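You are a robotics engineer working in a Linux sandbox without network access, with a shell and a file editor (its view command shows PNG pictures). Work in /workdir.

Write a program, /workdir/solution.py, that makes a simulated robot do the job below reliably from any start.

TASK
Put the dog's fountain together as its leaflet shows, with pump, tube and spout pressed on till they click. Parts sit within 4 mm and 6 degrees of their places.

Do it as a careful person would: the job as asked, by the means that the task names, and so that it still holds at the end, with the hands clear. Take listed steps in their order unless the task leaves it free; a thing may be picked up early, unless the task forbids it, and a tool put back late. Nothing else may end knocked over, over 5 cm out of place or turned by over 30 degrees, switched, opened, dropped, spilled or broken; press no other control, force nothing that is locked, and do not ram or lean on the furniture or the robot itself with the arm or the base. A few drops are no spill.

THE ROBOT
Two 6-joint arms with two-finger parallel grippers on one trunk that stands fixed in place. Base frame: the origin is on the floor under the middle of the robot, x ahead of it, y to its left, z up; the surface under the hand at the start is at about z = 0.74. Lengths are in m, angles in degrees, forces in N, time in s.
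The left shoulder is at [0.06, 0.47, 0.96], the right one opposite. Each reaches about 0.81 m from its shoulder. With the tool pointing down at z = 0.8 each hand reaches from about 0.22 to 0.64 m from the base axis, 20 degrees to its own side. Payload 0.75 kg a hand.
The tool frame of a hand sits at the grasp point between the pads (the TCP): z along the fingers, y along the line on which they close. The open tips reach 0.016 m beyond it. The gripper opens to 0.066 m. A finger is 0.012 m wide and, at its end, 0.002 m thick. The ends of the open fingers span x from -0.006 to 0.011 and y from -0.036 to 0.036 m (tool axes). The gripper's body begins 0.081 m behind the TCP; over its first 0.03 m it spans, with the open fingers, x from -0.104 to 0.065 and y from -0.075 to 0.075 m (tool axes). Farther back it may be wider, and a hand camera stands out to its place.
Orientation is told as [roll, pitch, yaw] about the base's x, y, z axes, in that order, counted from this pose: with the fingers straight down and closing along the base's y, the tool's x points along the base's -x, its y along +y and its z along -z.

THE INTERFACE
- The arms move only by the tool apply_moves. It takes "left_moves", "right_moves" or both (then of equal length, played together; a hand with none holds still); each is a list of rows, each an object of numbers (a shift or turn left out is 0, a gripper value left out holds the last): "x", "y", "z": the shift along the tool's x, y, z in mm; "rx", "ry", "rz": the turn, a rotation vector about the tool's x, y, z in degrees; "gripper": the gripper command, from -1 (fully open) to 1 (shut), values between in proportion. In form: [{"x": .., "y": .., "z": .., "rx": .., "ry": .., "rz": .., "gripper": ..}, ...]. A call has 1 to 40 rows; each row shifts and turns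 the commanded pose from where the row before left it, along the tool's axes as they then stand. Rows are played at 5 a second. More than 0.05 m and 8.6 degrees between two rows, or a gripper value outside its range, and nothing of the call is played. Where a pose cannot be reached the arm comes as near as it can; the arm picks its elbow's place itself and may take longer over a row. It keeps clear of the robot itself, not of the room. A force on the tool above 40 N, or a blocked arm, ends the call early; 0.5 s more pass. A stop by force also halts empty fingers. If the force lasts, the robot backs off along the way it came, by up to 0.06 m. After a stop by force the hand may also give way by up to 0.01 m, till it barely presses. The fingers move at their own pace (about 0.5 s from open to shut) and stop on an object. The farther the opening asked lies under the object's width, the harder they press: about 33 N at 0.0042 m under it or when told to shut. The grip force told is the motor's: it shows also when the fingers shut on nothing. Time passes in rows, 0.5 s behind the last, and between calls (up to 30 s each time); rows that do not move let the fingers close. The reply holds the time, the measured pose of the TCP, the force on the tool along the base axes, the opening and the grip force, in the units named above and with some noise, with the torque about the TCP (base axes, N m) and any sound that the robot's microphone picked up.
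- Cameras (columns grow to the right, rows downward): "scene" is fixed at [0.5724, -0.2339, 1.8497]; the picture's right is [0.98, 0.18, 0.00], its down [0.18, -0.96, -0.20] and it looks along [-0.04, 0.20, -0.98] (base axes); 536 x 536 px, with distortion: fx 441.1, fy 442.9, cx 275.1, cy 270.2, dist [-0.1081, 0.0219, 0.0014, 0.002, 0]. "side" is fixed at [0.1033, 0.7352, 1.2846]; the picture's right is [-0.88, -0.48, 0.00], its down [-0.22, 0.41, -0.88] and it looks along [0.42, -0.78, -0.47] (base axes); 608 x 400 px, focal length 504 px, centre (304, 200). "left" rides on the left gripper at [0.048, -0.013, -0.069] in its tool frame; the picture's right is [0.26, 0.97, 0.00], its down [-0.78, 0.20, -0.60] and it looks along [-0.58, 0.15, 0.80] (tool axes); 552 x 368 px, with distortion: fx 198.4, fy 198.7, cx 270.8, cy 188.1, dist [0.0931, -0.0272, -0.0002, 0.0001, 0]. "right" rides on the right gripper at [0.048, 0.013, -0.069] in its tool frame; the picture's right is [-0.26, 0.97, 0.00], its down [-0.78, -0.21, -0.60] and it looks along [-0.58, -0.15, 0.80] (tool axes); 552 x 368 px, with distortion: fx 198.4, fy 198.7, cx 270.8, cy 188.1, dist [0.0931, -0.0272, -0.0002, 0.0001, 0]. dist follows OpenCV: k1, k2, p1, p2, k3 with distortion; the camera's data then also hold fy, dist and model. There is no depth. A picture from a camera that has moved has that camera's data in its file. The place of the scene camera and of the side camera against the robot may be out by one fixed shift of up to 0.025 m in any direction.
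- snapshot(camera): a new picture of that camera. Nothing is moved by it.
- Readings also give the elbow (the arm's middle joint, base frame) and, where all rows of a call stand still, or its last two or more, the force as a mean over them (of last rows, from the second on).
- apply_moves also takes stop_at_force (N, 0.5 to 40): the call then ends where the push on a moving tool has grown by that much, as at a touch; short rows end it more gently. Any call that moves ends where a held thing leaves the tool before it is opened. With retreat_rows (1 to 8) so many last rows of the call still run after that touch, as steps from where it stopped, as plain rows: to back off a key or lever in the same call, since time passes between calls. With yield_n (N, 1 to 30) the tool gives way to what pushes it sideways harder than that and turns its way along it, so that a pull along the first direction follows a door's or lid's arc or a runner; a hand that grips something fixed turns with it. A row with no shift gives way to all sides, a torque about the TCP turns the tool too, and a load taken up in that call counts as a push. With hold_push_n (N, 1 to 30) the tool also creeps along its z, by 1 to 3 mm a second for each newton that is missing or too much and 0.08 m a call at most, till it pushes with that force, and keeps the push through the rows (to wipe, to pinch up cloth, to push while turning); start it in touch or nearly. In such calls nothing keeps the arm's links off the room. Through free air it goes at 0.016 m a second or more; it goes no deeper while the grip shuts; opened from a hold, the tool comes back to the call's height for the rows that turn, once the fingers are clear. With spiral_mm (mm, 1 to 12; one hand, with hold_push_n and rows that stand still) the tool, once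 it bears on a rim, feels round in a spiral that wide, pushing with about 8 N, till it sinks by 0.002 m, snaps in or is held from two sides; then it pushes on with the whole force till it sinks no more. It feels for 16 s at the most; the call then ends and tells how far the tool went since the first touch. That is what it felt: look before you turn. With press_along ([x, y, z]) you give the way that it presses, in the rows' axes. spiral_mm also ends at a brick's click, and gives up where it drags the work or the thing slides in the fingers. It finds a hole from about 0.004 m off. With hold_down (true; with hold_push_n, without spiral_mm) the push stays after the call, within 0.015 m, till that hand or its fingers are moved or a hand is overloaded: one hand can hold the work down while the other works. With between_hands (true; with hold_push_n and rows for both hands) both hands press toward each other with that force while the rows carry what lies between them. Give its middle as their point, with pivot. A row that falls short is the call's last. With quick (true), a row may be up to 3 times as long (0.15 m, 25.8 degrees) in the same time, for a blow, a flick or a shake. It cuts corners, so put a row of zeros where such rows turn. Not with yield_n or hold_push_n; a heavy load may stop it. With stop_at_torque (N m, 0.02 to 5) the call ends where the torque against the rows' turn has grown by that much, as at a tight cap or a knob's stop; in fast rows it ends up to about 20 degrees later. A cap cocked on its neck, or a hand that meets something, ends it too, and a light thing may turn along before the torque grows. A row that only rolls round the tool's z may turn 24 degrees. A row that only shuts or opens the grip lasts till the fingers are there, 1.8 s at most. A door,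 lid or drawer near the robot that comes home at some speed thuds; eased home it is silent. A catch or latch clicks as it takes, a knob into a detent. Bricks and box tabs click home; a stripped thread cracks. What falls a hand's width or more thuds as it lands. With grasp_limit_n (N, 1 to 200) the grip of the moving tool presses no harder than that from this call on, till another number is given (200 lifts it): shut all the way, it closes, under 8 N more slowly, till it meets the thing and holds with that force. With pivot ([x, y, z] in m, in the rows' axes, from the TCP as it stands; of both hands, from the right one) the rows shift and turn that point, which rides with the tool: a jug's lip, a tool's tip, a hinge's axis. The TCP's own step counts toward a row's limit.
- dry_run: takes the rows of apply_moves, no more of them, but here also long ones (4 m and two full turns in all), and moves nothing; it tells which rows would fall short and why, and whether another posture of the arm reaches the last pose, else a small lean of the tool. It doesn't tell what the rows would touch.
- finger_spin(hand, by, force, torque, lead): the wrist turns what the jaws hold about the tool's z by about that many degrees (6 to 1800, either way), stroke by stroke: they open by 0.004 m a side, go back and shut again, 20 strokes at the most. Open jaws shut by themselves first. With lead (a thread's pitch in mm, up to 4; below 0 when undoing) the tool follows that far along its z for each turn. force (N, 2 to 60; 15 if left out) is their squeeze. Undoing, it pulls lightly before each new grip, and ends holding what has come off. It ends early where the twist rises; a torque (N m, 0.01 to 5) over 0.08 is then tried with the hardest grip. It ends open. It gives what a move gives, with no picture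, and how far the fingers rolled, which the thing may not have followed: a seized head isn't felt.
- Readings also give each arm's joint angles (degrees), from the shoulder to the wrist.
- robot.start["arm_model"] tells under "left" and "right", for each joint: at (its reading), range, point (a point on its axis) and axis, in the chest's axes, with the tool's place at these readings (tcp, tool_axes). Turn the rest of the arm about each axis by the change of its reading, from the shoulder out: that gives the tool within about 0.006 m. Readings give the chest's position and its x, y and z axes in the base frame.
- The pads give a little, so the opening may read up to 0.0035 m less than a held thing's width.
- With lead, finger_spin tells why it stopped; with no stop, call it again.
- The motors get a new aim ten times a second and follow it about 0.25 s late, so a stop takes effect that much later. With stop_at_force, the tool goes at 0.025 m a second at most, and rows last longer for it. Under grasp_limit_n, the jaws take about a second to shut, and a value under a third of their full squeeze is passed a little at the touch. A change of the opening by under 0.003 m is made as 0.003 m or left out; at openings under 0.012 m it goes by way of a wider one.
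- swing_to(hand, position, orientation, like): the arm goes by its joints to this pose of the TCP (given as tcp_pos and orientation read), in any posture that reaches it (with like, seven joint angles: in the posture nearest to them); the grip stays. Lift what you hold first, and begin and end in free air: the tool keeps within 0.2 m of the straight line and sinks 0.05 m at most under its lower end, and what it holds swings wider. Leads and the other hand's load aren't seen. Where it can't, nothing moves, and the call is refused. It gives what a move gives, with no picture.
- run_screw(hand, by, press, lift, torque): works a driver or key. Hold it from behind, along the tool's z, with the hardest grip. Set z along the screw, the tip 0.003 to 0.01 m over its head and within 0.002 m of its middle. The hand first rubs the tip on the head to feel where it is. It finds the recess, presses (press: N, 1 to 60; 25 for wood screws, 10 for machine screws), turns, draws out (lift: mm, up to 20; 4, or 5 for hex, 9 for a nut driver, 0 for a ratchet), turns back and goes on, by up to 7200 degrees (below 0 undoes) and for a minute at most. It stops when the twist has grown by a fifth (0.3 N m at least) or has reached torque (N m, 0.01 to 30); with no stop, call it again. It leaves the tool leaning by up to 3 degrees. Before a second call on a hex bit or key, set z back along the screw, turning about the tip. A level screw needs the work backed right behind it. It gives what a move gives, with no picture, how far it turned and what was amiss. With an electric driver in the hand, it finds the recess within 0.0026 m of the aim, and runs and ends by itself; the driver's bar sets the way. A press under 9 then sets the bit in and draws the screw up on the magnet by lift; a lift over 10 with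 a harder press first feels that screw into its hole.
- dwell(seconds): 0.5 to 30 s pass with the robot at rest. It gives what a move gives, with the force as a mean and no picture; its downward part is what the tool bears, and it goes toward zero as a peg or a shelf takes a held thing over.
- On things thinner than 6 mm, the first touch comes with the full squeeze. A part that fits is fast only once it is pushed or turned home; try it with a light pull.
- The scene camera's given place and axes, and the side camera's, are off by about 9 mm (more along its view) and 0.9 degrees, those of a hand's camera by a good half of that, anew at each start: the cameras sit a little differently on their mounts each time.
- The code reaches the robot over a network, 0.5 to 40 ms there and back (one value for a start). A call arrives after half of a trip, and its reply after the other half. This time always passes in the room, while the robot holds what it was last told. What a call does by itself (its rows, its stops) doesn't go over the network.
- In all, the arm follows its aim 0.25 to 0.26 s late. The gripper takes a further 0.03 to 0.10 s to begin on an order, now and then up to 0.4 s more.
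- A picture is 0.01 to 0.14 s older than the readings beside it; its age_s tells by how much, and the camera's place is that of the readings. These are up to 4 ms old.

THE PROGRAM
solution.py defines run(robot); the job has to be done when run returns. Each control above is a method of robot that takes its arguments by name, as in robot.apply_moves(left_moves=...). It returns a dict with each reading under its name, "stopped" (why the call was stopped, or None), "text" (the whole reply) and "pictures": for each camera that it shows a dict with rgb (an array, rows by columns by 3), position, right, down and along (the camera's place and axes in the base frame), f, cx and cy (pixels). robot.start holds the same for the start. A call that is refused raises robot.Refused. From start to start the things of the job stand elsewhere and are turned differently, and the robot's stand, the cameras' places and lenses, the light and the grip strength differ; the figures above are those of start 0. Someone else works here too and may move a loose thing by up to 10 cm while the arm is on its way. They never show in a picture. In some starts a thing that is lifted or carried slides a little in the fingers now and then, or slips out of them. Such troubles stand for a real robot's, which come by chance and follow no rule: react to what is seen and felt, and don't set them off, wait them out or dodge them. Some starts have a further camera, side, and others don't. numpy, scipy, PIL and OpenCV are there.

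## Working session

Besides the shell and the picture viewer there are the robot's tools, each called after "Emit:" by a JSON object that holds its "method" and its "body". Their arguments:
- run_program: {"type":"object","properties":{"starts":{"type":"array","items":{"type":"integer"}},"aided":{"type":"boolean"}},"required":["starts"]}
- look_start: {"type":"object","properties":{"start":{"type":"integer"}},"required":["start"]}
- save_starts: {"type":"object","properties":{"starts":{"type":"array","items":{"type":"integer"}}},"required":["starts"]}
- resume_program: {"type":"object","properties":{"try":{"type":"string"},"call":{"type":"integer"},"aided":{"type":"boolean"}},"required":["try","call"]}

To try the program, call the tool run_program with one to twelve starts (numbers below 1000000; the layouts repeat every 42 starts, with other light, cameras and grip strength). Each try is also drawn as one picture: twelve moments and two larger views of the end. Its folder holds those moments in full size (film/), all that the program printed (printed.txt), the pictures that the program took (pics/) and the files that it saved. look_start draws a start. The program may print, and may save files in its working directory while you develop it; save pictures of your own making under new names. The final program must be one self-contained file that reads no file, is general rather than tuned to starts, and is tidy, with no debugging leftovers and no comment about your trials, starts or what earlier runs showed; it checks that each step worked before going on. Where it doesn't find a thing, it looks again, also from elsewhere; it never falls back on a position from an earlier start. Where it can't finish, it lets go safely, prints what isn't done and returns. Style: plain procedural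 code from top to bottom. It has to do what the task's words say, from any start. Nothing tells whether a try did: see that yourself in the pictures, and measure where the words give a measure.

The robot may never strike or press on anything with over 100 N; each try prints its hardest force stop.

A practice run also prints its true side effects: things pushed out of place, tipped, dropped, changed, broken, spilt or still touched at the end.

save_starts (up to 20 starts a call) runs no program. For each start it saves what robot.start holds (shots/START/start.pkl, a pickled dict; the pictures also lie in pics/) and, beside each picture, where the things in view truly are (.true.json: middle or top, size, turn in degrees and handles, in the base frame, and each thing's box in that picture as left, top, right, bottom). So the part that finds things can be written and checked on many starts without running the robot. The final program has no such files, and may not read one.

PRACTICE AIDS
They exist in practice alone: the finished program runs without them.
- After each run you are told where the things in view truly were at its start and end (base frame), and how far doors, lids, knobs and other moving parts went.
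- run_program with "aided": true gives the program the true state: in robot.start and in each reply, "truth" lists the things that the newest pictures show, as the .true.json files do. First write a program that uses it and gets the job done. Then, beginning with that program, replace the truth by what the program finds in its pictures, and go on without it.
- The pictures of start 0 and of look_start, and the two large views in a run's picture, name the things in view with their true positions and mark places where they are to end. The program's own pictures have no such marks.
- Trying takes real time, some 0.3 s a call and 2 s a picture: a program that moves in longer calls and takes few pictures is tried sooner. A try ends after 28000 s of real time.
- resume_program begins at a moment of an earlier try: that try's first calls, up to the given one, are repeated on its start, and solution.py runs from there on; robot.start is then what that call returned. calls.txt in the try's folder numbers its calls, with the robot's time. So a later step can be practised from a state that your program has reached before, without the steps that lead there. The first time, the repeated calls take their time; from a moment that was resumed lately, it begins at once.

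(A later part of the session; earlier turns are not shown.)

```bash
cd /workdir; sed -n 1,560p solution.py
```

```text
"""Puts the dog's fountain together: pump, foam ring, tube, tray, two filters, plate and spout.

The parts are found by fitting their shapes to pictures of the scene camera and the hands' cameras. The same
fits tell the errors of the arms. Each part is picked up, lined up over its seat and lowered or pressed home;
it counts as fitted once it has clicked or is seen to sit right. The basin is slid to where the arms reach it.

Lengths are in metres and angles in radians. A pose is a 4 x 4 matrix in the base frame.
"""
from itertools import chain, cycle
from types import SimpleNamespace

import cv2
import numpy as np
from scipy.linalg import block_diag

DEG = np.pi / 180
MM = 0.001
HANDS = ("left", "right")

# All that the program knows; run() fills it in.
world = SimpleNamespace()


class Trouble(Exception):
    """A step did not work out."""


# ---------------------------------------------------------------- geometry

def turn(vector):
    return cv2.Rodrigues(np.array(vector, float))[0]


def turn_vector(matrix):
    return cv2.Rodrigues(np.ascontiguousarray(matrix))[0].ravel()


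def about_x(angle):
    c, s = np.cos(angle), np.sin(angle)
    return np.array([[1, 0, 0], [0, c, -s], [0, s, c]])


def about_y(angle):
    c, s = np.cos(angle), np.sin(angle)
    return np.array([[c, 0, s], [0, 1, 0], [-s, 0, c]])


def about_z(angle):
    c, s = np.cos(angle), np.sin(angle)
    return np.array([[c, -s, 0], [s, c, 0], [0, 0, 1]])


def pose_of(position, axes=None):
    pose = np.eye(4)
    pose[:3, 3] = position
    if axes is not None:
        pose[:3, :3] = axes
    return pose


def inverse(pose):
    return pose_of(-pose[:3, :3].T @ pose[:3, 3], pose[:3, :3].T)


def apply(pose, points):
    return np.asarray(points) @ pose[:3, :3].T + pose[:3, 3]


def shifted(pose, shift):
    moved = pose.copy()
    moved[..., :3, 3] += shift
    return moved


def raised(pose, height):
    return shifted(pose, [0, 0, height])


def unit(vectors):
    return vectors / (np.linalg.norm(vectors, axis=-1, keepdims=True) + 1e-12)


def wrap(angle, period=2 * np.pi):
    return (angle + period / 2) % period - period / 2


def yaw_of(pose):
    return np.arctan2(pose[1, 0], pose[0, 0])


def tilt_of(pose):
    return np.arccos(np.clip(pose[2, 2], -1, 1))


def is_askew(pose):
    return tilt_of(pose) > 10 * DEG


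def pose_from(step):
    """The pose of a small step: three shifts and a rotation vector."""
    return pose_of(step[:3], turn(step[3:]))


def step_from(pose):
    return np.r_[pose[:3, 3], turn_vector(pose[:3, :3])]


def adjoint(pose):
    """Carries a small step from the frame that the pose describes into the frame that it is given in."""
    x, y, z = pose[:3, 3]
    matrix = np.zeros((6, 6))
    matrix[:3, :3] = matrix[3:, 3:] = pose[:3, :3]
    matrix[:3, 3:] = np.array([[0, -z, y], [z, 0, -x], [-y, x, 0]]) @ pose[:3, :3]
    return matrix


def squared(axes):
    """The rotation nearest to a matrix."""
    left, _, right = np.linalg.svd(axes)
    return left @ right


def between(first, second, share):
    swing = turn_vector(second[:3, :3] @ first[:3, :3].T)
    return pose_of(first[:3, 3] + share * (second[:3, 3] - first[:3, 3]), turn(share * swing) @ first[:3, :3])


def gap_between(first, second):
    """Distance and angle from one pose to another."""
    cosine = (np.sum(first[:3, :3] * second[:3, :3]) - 1) / 2
    return np.linalg.norm(first[:3, 3] - second[:3, 3]), np.arccos(np.clip(cosine, -1, 1))


# ---------------------------------------------------------------- the arms

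SHOULDER = {"left": np.array([0.06, 0.47, 0.96]), "right": np.array([0.06, -0.47, 0.96])}
UPPER_ARM, FOREARM, HAND_LENGTH = 0.3058, 0.300, 0.1997
REACH = 0.594                                        # from shoulder to wrist, with the elbow still bent
STIFFNESS = np.array([43, 265, 227, 10.4, 37, 10.4])  # of the joints, N m per radian
POINTING_DOWN = np.diag([-1.0, 1.0, -1.0])
OPEN = 0.066
TIP = 0.016                                          # the fingertips reach this far beyond the TCP
FINGERTIPS = np.array([2 * MM, 0, TIP])
PINCH = np.array([2, 0, 8]) * MM                     # the middle of the fingertips' faces, in the tool's frame


def links(hand, q):
    """The tool's pose at the joint angles q, with the axis of each joint and a point on it."""
    waist = about_z(q[0])
    fore = waist @ about_y(q[1] + q[2])
    rolled = fore @ about_z(q[3])
    axes = rolled @ about_y(q[4]) @ about_z(q[5])
    elbow = SHOULDER[hand] + UPPER_ARM * (waist @ about_y(q[1]))[:, 2]
    wrist = elbow + FOREARM * fore[:, 2]
    joint_axes = np.array([waist[:, 2], waist[:, 1], waist[:, 1], fore[:, 2], rolled[:, 1], axes[:, 2]])
    points = np.array([SHOULDER[hand], SHOULDER[hand], elbow, wrist, wrist, wrist])
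    return pose_of(wrist + HAND_LENGTH * axes[:, 2], axes), joint_axes, points


def wrist_at(hand, pose):
    """From the shoulder to the wrist; this and the next functions also take whole arrays of poses."""
    return pose[..., :3, 3] - HAND_LENGTH * pose[..., :3, 2] - SHOULDER[hand]


def solve_joints(hand, pose):
    x, y, z = np.moveaxis(wrist_at(hand, pose), -1, 0)
    elbow = np.arccos(np.clip((x * x + y * y + z * z - UPPER_ARM ** 2 - FOREARM ** 2) / (2 * UPPER_ARM * FOREARM), -1, 1))
    waist = np.arctan2(y, x)
    shoulder = np.arctan2(np.hypot(x, y), z) - np.arctan2(FOREARM * np.sin(elbow), UPPER_ARM + FOREARM * np.cos(elbow))
    x, y, z = np.moveaxis(pose[..., :3, :3], (-2, -1), (0, 1))
    x, y = x * np.cos(waist) + y * np.sin(waist), y * np.cos(waist) - x * np.sin(waist)
    x, z = x * np.cos(shoulder + elbow) - z * np.sin(shoulder + elbow), z * np.cos(shoulder + elbow) + x * np.sin(shoulder + elbow)
    return np.stack([waist, shoulder, elbow, np.arctan2(y[2], x[2]), np.arccos(np.clip(z[2], -1, 1)), np.arctan2(z[1], -z[0])], axis=-1)


def joints_for(hand, pose):
    """The joint readings at which the tool truly has this pose."""
    error = world.arms[hand].error
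    return solve_joints(hand, shifted(pose, -error[6:9])) - error[:6]


def stretch(hand, pose):
    """The distance from the shoulder to the wrist that a pose asks for, as the arm reads it."""
    error = world.arms[hand].error
    beyond = np.linalg.norm(wrist_at(hand, pose) - error[6:9], axis=-1) - UPPER_ARM - FOREARM
    elbow = joints_for(hand, pose)[..., 2]
    return np.sqrt(UPPER_ARM ** 2 + FOREARM ** 2 + 2 * UPPER_ARM * FOREARM * np.cos(elbow)) + np.maximum(beyond, 0)


def reachable(hand, pose, slack=0.0):
    _, shoulder, _, roll, pitch, spin = np.moveaxis(joints_for(hand, pose) / DEG, -1, 0)
    length = stretch(hand, pose)
    beyond = np.max([shoulder - 77.5, abs(roll) - 80, 14 - pitch, pitch - 120, abs(spin) - 160], axis=0)
    return (0.24 - slack < length) & (length < REACH + slack) & (beyond < 500 * slack)


def tool_pose(hand, q=None):
    """Where the tool truly is, given what has been learnt of the arm's errors."""
    arm = world.arms[hand]
    return shifted(links(hand, (arm.q if q is None else q) + arm.error[:6])[0], arm.error[6:9])


def jacobian(hand, q, point):
    """Shift and turn of a point that rides with the tool, per radian of each joint."""
    error = world.arms[hand].error
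    _, axes, points = links(hand, q + error[:6])
    return np.hstack([np.cross(axes, point - error[6:9] - points), axes]).T


def within_reach(hand, pose):
    """The pose, drawn toward the shoulder as far as needed."""
    inward = -unit(wrist_at(hand, pose) * [1, 1, 0])
    for _ in range(4):
        pose = shifted(pose, inward * max(0, stretch(hand, pose) - REACH))
    return pose


def bearing(hand, point):
    return np.arctan2(point[1] - SHOULDER[hand][1], point[0] - SHOULDER[hand][0])


def hand_axes(heading, lean=0.0):
    """Tool axes with the jaws closing level and across the heading, the fingers leaning along it."""
    return about_z(heading) @ about_y(-lean) @ POINTING_DOWN


def listen(reply):
    world.clicks += any(line.startswith("heard") and ("snap" in line or "click" in line) for line in reply["text"].splitlines())


def take_readings(reply):
    for hand, arm in world.arms.items():
        roll, pitch, yaw = np.array(reply[hand + "_orientation"]) * DEG
        axes = about_z(yaw) @ about_y(pitch) @ about_x(roll) @ POINTING_DOWN
        arm.q = solve_joints(hand, pose_of(reply[hand + "_tcp_pos"], axes))
        arm.angles = reply[hand + "_joint angles"]
        arm.width, arm.squeeze = reply[hand + "_gripper_width"], reply[hand + "_grip_force"]
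    listen(reply)


def leads(hand, q):
    """How far the command has to lead each joint when it turns backward (row 0) or forward (row 1)."""
    upper, fore = np.sin(q[1]), np.sin(q[1] + q[2])
    return world.arms[hand].trim + DEG * np.array([
        [-0.25, -0.25 - 1.55 * upper - 0.76 * fore, -1.15, -0.08, -0.1, -0.3],
        [0.2, 0.1 - 0.62 * upper - 0.1 * fore, -0.12, 0.08, 0.1, 0.3]])


def play(hand, commands, rest=0):
    """Send joint commands as rows of apply_moves."""
    arm = world.arms[hand]
    poses, width = [links(hand, arm.command)[0]], arm.width
    for command in commands:
        first, goal = poses[-1], links(hand, command)[0]
        distance, angle = gap_between(first, goal)
        count = int(max(distance / 0.048, angle / (8.3 * DEG))) + 1
        poses += [between(first, goal, (i + 1) / count) for i in range(count)]
    steps = [step_from(inverse(first) @ second) / np.repeat([MM, DEG], 3) for first, second in zip(poses, poses[1:])]
    rows = [dict(zip(("x", "y", "z", "rx", "ry", "rz"), step.tolist())) for step in steps] + [{}] * rest
    for first in range(0, len(rows), 40):
        reply = world.robot.apply_moves(**{hand + "_moves": rows[first:first + 40]})
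        take_readings(reply)
        if reply["stopped"]:
            arm.command, arm.adrift = arm.q.copy(), True
            if "left the tool" in reply["stopped"] and abs(arm.width - width) < 3 * MM:
                # The jaws have not shut, so the part may only have crept; the next picture will tell.
                return play(hand, commands[progress(hand, commands):], rest)
            if "measured" not in reply["stopped"]:
                anchor(hand)
            raise Trouble(f"the {hand} arm {reply['stopped']}")
        if "out of reach" in reply["text"]:
            # The rows after one that falls short are not played. Go back a little along the way.
            way, arm.command = [arm.command, *commands], arm.q.copy()
            anchor(hand, way[max(progress(hand, way) - 2, 0)])
            raise Trouble(f"the {hand} arm fell short of its goal")
    arm.command = np.array(commands[-1])
    if gap_between(poses[-1], links(hand, arm.q)[0])[0] > 0.1:
        arm.command = arm.q.copy()
        anchor(hand)
        raise Trouble(f"the {hand} arm did not follow its command")


def progress(hand, commands):
    """The number of the command to which the arm is nearest."""
    now = links(hand, world.arms[hand].q)[0]
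    return int(np.argmin([np.dot(gap_between(now, links(hand, command)[0]), [1, HAND_LENGTH]) for command in commands]))


def anchor(hand, command=None):
    """Swing to a command, or else to where the arm is, in free air. The arm's command, which a stop sets adrift,
    is then known exactly."""
    arm = world.arms[hand]
    if command is None:
        command = arm.q + leads(hand, arm.q).mean(0)
    pose = links(hand, command)[0]
    axes = pose[:3, :3] @ POINTING_DOWN
    angles = np.array([np.arctan2(axes[2, 1], axes[2, 2]), -np.arcsin(axes[2, 0]), yaw_of(axes)]) / DEG
    arm.adrift = False
    take_readings(world.robot.swing_to(hand=hand, position=pose[:3, 3].tolist(), orientation=angles.tolist(),
                                       like=list(arm.angles)))
    arm.command = command


def follow(hand, poses):
    """Go through poses, with each joint's command leading by its friction and sag."""
    arm = world.arms[hand]
    commands, last = [], arm.q
    for pose in poses:
        q = joints_for(hand, pose)
        if q[4] < min(7 * DEG, arm.q[4] - 2 * DEG):
            raise Trouble(f"the {hand} wrist would straighten and flip over")
        moving = np.abs(q - last) > 0.12 * DEG
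        arm.forward = np.where(moving, q > last, arm.forward)
        last = np.where(moving, q, last)
        lead = leads(hand, q)
        commands.append(q + np.where(arm.forward, lead[1], lead[0]))
    play(hand, commands)


def straight(first, second, step=0.03):
    distance, angle = gap_between(first, second)
    count = int(max(distance / step, angle / (6 * DEG))) + 1
    return [between(first, second, (i + 1) / count) for i in range(count)]


def glide(hand, goal, step=0.03):
    follow(hand, [within_reach(hand, pose) for pose in straight(tool_pose(hand), goal, step)])


def nudge(hand, goal, point, lift=True, free=True):
    """One fine correction of a point on the tool. The wrist has little friction and does the sideways
    part; the shoulder does the height; waist and elbow rest."""
    arm = world.arms[hand]
    now = tool_pose(hand)
    miss = apply(goal, point) - apply(now, point)
    twist = turn_vector(goal[:3, :3] @ now[:3, :3].T)[2]
    rates = jacobian(hand, arm.q, apply(now, point))
    used, rows = ([1, 3, 4, 5], [0, 1, 2, 5]) if lift else ([3, 4, 5], [0, 1, 5])
    wanted = arm.q.copy()
    wanted[used] += np.linalg.solve(rates[rows][:, used], np.r_[miss, 0, 0, twist][rows])
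    lead = leads(hand, arm.q)
    command = wanted + lead.mean(0)
    if lift:
        arm.forward[1] = wanted[1] > arm.q[1]
        command[1] = wanted[1] + lead[int(arm.forward[1]), 1]
    # The robot ignores very small changes of its aim; a short roll to and fro makes it take them.
    play(hand, [command + [0, 0, 0, 0, 0, 1.3 * DEG], command])
    if free:
        off = np.clip(wanted - arm.q, -0.6 * DEG, 0.6 * DEG)
        arm.trim += off * [0.5, 0, 0.5, 0.2, 0.2, 0.2]
        arm.trim[int(arm.forward[1]), 1] += 0.4 * off[1] * lift
        arm.trim = np.clip(arm.trim, -DEG, DEG)


def settle(hand, goal, point, across, height=1.5 * MM, twist=2 * DEG):
    """Correct until a point on the tool is where the goal has it. Returns False if something is in the way."""
    arm, far = world.arms[hand], 0
    for count in range(12):
        now = tool_pose(hand)
        miss = apply(goal, point) - apply(now, point)
        off = joints_for(hand, goal) - arm.q
        far = far + 1 if np.linalg.norm(miss) > 0.012 else 0
        if far > 4:
            return False
        if count < 3 and max(abs(off[0]) / 0.4, abs(off[2]) / 0.8) > DEG:
            follow(hand, [goal])
            off = np.clip(joints_for(hand, goal) - arm.q, -DEG, DEG)
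            arm.trim[arm.forward[:3].astype(int), [0, 1, 2]] += 0.5 * off[:3]
        elif np.hypot(miss[0], miss[1]) > across or abs(miss[2]) > height or abs(yaw_of(goal @ inverse(now))) > twist:
            nudge(hand, goal, point, lift=abs(miss[2]) > 0.7 * height)
        else:
            break
    return True


def height_over(hand, goal, point):
    return (apply(tool_pose(hand), point) - apply(goal, point))[2]


def sink(hand, goal, point, floor):
    """Go down over the goal in short steps, to the height `floor` above it or till something bears the hand.
    Returns the height at which it came to rest."""
    stalls = 0
    while (before := height_over(hand, goal, point)) > floor + 1.5 * MM and stalls < (3 if before > 2 * MM else 1):
        step = min(before - floor, 7 * MM) if stalls == 0 else (3 + 3.5 * stalls) * MM
        nudge(hand, raised(goal, before - step), point, free=False)
        stalls = 0 if before - height_over(hand, goal, point) > min(step / 3, 1.5 * MM) else stalls + 1
    return before


def bear_down(hand, q, point, force):
    """Push straight down through a point on the tool, with the joints holding these angles."""
    lead = leads(hand, q)
    command = q + lead.mean(0) - force * jacobian(hand, world.arms[hand].q, apply(tool_pose(hand), point))[2] / STIFFNESS
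    command[1] += (lead[1, 1] - lead[0, 1]) / 2
    play(hand, [command], rest=1)


def relax(hand):
    """Take the load off what the hand touches."""
    bear_down(hand, world.arms[hand].q, PINCH, 0)


def set_jaws(hand, width, **limit):
    arm = world.arms[hand]
    q, command, row = arm.q, arm.command, {"gripper": float(np.clip(1 - 2 * width / OPEN, -1, 1))}
    reply = world.robot.apply_moves(**{hand + "_moves": [row]}, **limit)
    take_readings(reply)
    if reply["stopped"]:
        arm.command, arm.adrift = q, True
        play(hand, [command])


# ---------------------------------------------------------------- the shapes of the parts

CELL, RIM = 0.25 * MM, 45 * MM                       # grid and margin of the distance tables
ANY, DARK, BLUE, INDIGO = np.array([[0, 0, 0], [1, 0, 0], [0, 1, 0], [0, 0.8, 0.7]])


def lathe(profile, core=(0, 0), at=(0, 0)):
    """A profile swept round a rectangle, or round a point if the core is left out; all in mm.

    The profile lists radius and height, outward along the foot and back along the top. Letters mark the
    corners that show in pictures: o as the outline, in the part's own tone; s as an outline in any tone;
    w as the edge of a darker wall; h as the edge of a darker middle. A single corner is a mere marking.
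    """
    corners = [item.split() for item in profile.split(",")]
    radius, height = np.array([corner[:2] for corner in corners], float).T * MM
    core = np.array(core) * MM
    count = int(np.clip(radius.max() / (2.5 * MM), 2, 9))
    bases, angles = [], []
    for quarter, signs in enumerate(([1, 1], [-1, 1], [-1, -1], [1, -1])):
        first, last = core * signs, core * [-signs[1], signs[0]]
        length = int(min(np.linalg.norm(last - first) / (6.5 * MM), 24))
        bases += [first] * count + [first + (last - first) * (i + 0.5) / length for i in range(length)]
        angles += [quarter + (i + 0.5) / count for i in range(count)] + [quarter + 1] * length
    angles = np.array(angles) * np.pi / 2
    body = SimpleNamespace(radius=radius, height=height, core=core, at=np.array(at) * MM, table=None,
                           marks=["".join(corner[2:]) for corner in corners],
                           bases=np.c_[np.array(bases) + np.array(at) * MM, 0 * angles],
                           outward=np.c_[np.cos(angles), np.sin(angles), 0 * angles])
    if len(corners) > 1:
        solid = np.zeros((int((height.max() + 2 * RIM) / CELL), int((radius.max() + 2 * RIM) / CELL)), np.uint8)
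        polygon = (np.c_[np.where(radius > 0, radius, -RIM), height] + RIM) / CELL
        cv2.fillPoly(solid, [np.round(polygon).astype(np.int32)], 1)
        body.table = CELL * (cv2.distanceTransform(1 - solid, cv2.DIST_L2, 5) - cv2.distanceTransform(solid, cv2.DIST_L2, 5))
    return body


def shape(tone, *bodies):
    """A part, with its origin in the middle of its foot."""
    main = bodies[0]
    outline = main.bases + main.radius.max() * main.outward
    return SimpleNamespace(tone=tone, bodies=bodies, core=main.core, radius=main.radius.max(), round=not main.core.any(),
                           hull=np.concatenate([outline, outline + [0, 0, main.height.max()]]),
                           flesh=main.bases + main.radius.mean() * main.outward + [0, 0, main.height.mean()],
                           half=main.core + main.radius.max(), height=max(body.height.max() for body in bodies))


SHAPES = {
    "basin": shape(BLUE, lathe("0 0, 13 0.5, 16.3 3, 16.6 73.3 ow, 15.7 74.6 o, 13.6 75, 12.6 74 w, 12.6 6, 0 6", (88.3, 58.3)),
                   lathe("20.4 6 w, 24.6 6 w, 24.3 10 w, 21.5 9.3 w"),
                   lathe("0 38, 1 38, 1 46, 0 46", (6, 40), (94, 0)), lathe("0 38, 1 38, 1 46, 0 46", (6, 40), (-94, 0))),
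    "pump": shape(DARK, lathe("0 0, 19.9 0.6 o, 19.9 27.8 o, 18.1 29.7 o, 5.3 30 sw, 5.2 39 s, 4.3 39.7 s, 0 40")),
    "ring": shape(INDIGO, lathe("20.8 1.5 o, 22 0, 26.5 0 o, 28.8 1.7 o, 28.8 19.8 o, 26.5 22 o, 22 22, 20.8 20.4 ow")),
    "tube": shape(ANY, lathe("5.7 0 h, 8 0 o, 8 76 ow, 5.7 75.6 h")),
    "tray": shape(ANY, lathe("0 0, 11 0, 10.9 17.9 ow, 8.5 17.8 w, 8.5 4.4, 0 4.4", (87, 57)),
                  lathe("9.4 4.4, 15 4.7 w, 14.6 23.9 w, 9.4 23.9 h"),
                  *[lathe("27.5 4.4, 30 4.4, 29.9 7.6 w, 27.8 7 w", at=(x, 0)) for x in (-56, 56)],
                  *[lathe("1.5 4.8 h", (0, 14.5), (x + 7 * i, 0)) for x in (-56, 56) for i in range(-2, 3)]),
    "filter": shape(DARK, lathe("0 0, 25.9 0.5 o, 26 14.1 o, 0 14.4"), lathe("21.9 15.2 h")),
    "plate": shape(ANY, lathe("0 0, 9 0, 9 7, 16.2 6.9 o, 16.5 9.9 o, 0 10", (89.6, 59.6)),
                   lathe("10 10, 15.9 10.1 sw, 15.7 24.6 sw, 9.8 24.5 h"),
                   *[lathe("2.5 10 h", at=(x, 18 * i)) for x in (-85, 85) for i in range(-2, 3)]),
    "cap": shape(BLUE, lathe("8.3 0 h, 12.6 0 s, 12.6 10.3 s, 20.6 10.3 o, 20.9 20 o, 19.3 21.8 o, 12 25.3 o, 4 26.6 o, "
                             "0 26.6, 0 10, 8.3 10"),
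                 lathe("3.4 26.7 h")),
    "board": shape(-BLUE, lathe("0 -10, 1 -10 o, 1 0 o, 0 0", (164, 429))),
    "corners": shape(ANY, lathe("0 0, 6 0, 6 1, 0 1", (101, 71)),      # of the basin, given a wider berth
                     *[lathe("0 0, 6 0, 6 75, 0 75", at=(x, y)) for x in (-101, 101) for y in (-71, 71)]),
    "peg": shape(ANY, lathe("0 0, 5.5 0, 5.5 8, 0 8")),
}
SHAPES["ring"].flesh[:, 2] = 0.018                   # round the pump, only its top shows its colour


def distance_to(kind, points):
    """From points in a part's own frame to its surface; below zero inside."""
    nearest = np.full(points.shape[:-1], RIM)
    for body in SHAPES[kind].bodies:
        if body.table is not None:
            radius = np.hypot(np.maximum(np.abs(points[..., 0] - body.at[0]) - body.core[0], 0),
                              np.maximum(np.abs(points[..., 1] - body.at[1]) - body.core[1], 0))
            rows = np.clip((points[..., 2] + RIM) / CELL + 0.5, 0, body.table.shape[0] - 1).astype(int)
            columns = np.minimum((radius + RIM) / CELL + 0.5, body.table.shape[1] - 1).astype(int)
            nearest = np.minimum(nearest, body.table[rows, columns])
    return nearest


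def middle_of(kind, pose):
    return apply(pose, [0, 0, SHAPES[kind].height / 2])


def lying(kind, point, tilt, heading):
    """The pose of a round part that leans toward a heading, with its middle over a point on the floor."""
    form, axes = SHAPES[kind], about_z(heading) @ about_y(tilt)
    lowest = min(np.min(body.height * np.cos(tilt) - body.radius * np.sin(tilt)) for body in form.bodies)
    return pose_of(point - np.r_[axes[:2, 2] * form.height / 2, lowest], axes)


def beyond_footprint(kind, pose, points):
    """How far points lie outside of an upright part, seen from above."""
    form = SHAPES[kind]
    over = np.abs((points[..., :2] - pose[:2, 3]) @ about_z(yaw_of(pose))[:2, :2]) - form.core
    return np.linalg.norm(np.maximum(over, 0), axis=-1) + np.minimum(over.max(-1), 0) - form.radius


def blocked(kind, points, eye, margin):
    """Which of the points a part hides from the eye, all in its own frame."""
    form = SHAPES[kind]
    rays = eye - points + 1e-9
    bounds = (np.array([np.r_[-form.half, 0] - margin, np.r_[form.half, form.height] + margin])[:, None] - points) / rays
    first, last = np.maximum(bounds.min(0).max(1), 0), np.minimum(bounds.max(0).min(1), 1)
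    hidden = first < last
    if hidden.any():
        count = int(((last - first) * np.linalg.norm(rays, axis=1))[hidden].max() / (1.6 * MM)) + 2
        shares = np.linspace(first[hidden], last[hidden], count)[..., None]
        hidden[hidden] = distance_to(kind, points[hidden] + shares * rays[hidden]).min(0) < margin
    return hidden


def edge_samples(points, tangents, sides, tone):
    """Rows of: a point, the edge's direction there, the side away from the tone, the tone."""
    return np.stack(np.broadcast_arrays(points, tangents, sides, tone), axis=1)


def edges_of(kind, eye):
    """Samples of the edges that a part shows to an eye, in its own frame."""
    form, up, samples = SHAPES[kind], np.array([0, 0, 1.0]), []
    for body in form.bodies:
        points = body.bases + body.radius[:, None, None] * body.outward + body.height[:, None, None] * up
        tangents = np.cross(up, body.outward)
        slopes = unit(np.c_[np.roll(body.height, -1) - body.height, body.radius - np.roll(body.radius, -1)])
        normals = slopes[:, :1, None] * body.outward + slopes[:, 1:, None] * up
        facing = np.sum(normals * unit(eye - points), axis=2)
        for i, marks in enumerate(body.marks):
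            wall = i if abs(slopes[i, 0]) > abs(slopes[i - 1, 0]) else i - 1
            tone = form.tone if "o" in marks else ANY
            if "o" in marks or "s" in marks:
                samples.append(edge_samples(points[i], tangents, normals[i] + normals[i - 1], tone)[facing[i] * facing[i - 1] < 0])
            if "w" in marks:
                away = points[i] - points[(i + 1) % len(points) if wall == i else wall]
                samples.append(edge_samples(points[i], tangents, unit(away), DARK)[facing[wall] > 0.25])
            if "h" in marks and (slopes[i, 1] + slopes[i - 1, 1] < 0) == (eye[2] < body.height[i]):
                samples.append(edge_samples(points[i], tangents, body.outward, DARK))
            if ("o" in marks or "s" in marks) and body.marks[(i + 1) % len(points)] and slopes[i, 0] > 0.1:
                # Where a side wall turns away from the eye.
                for j in np.flatnonzero(facing[i] * np.roll(facing[i], 1) < 0):
                    share = facing[i, j] / (facing[i, j] - facing[i, j - 1])
                    outward = unit(body.outward[j] * (1 - share) + body.outward[j - 1] * share)
                    first, last = body.bases[j] + body.radius[i:i + 2, None] * outward + body.height[i:i + 2, None] * up
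```

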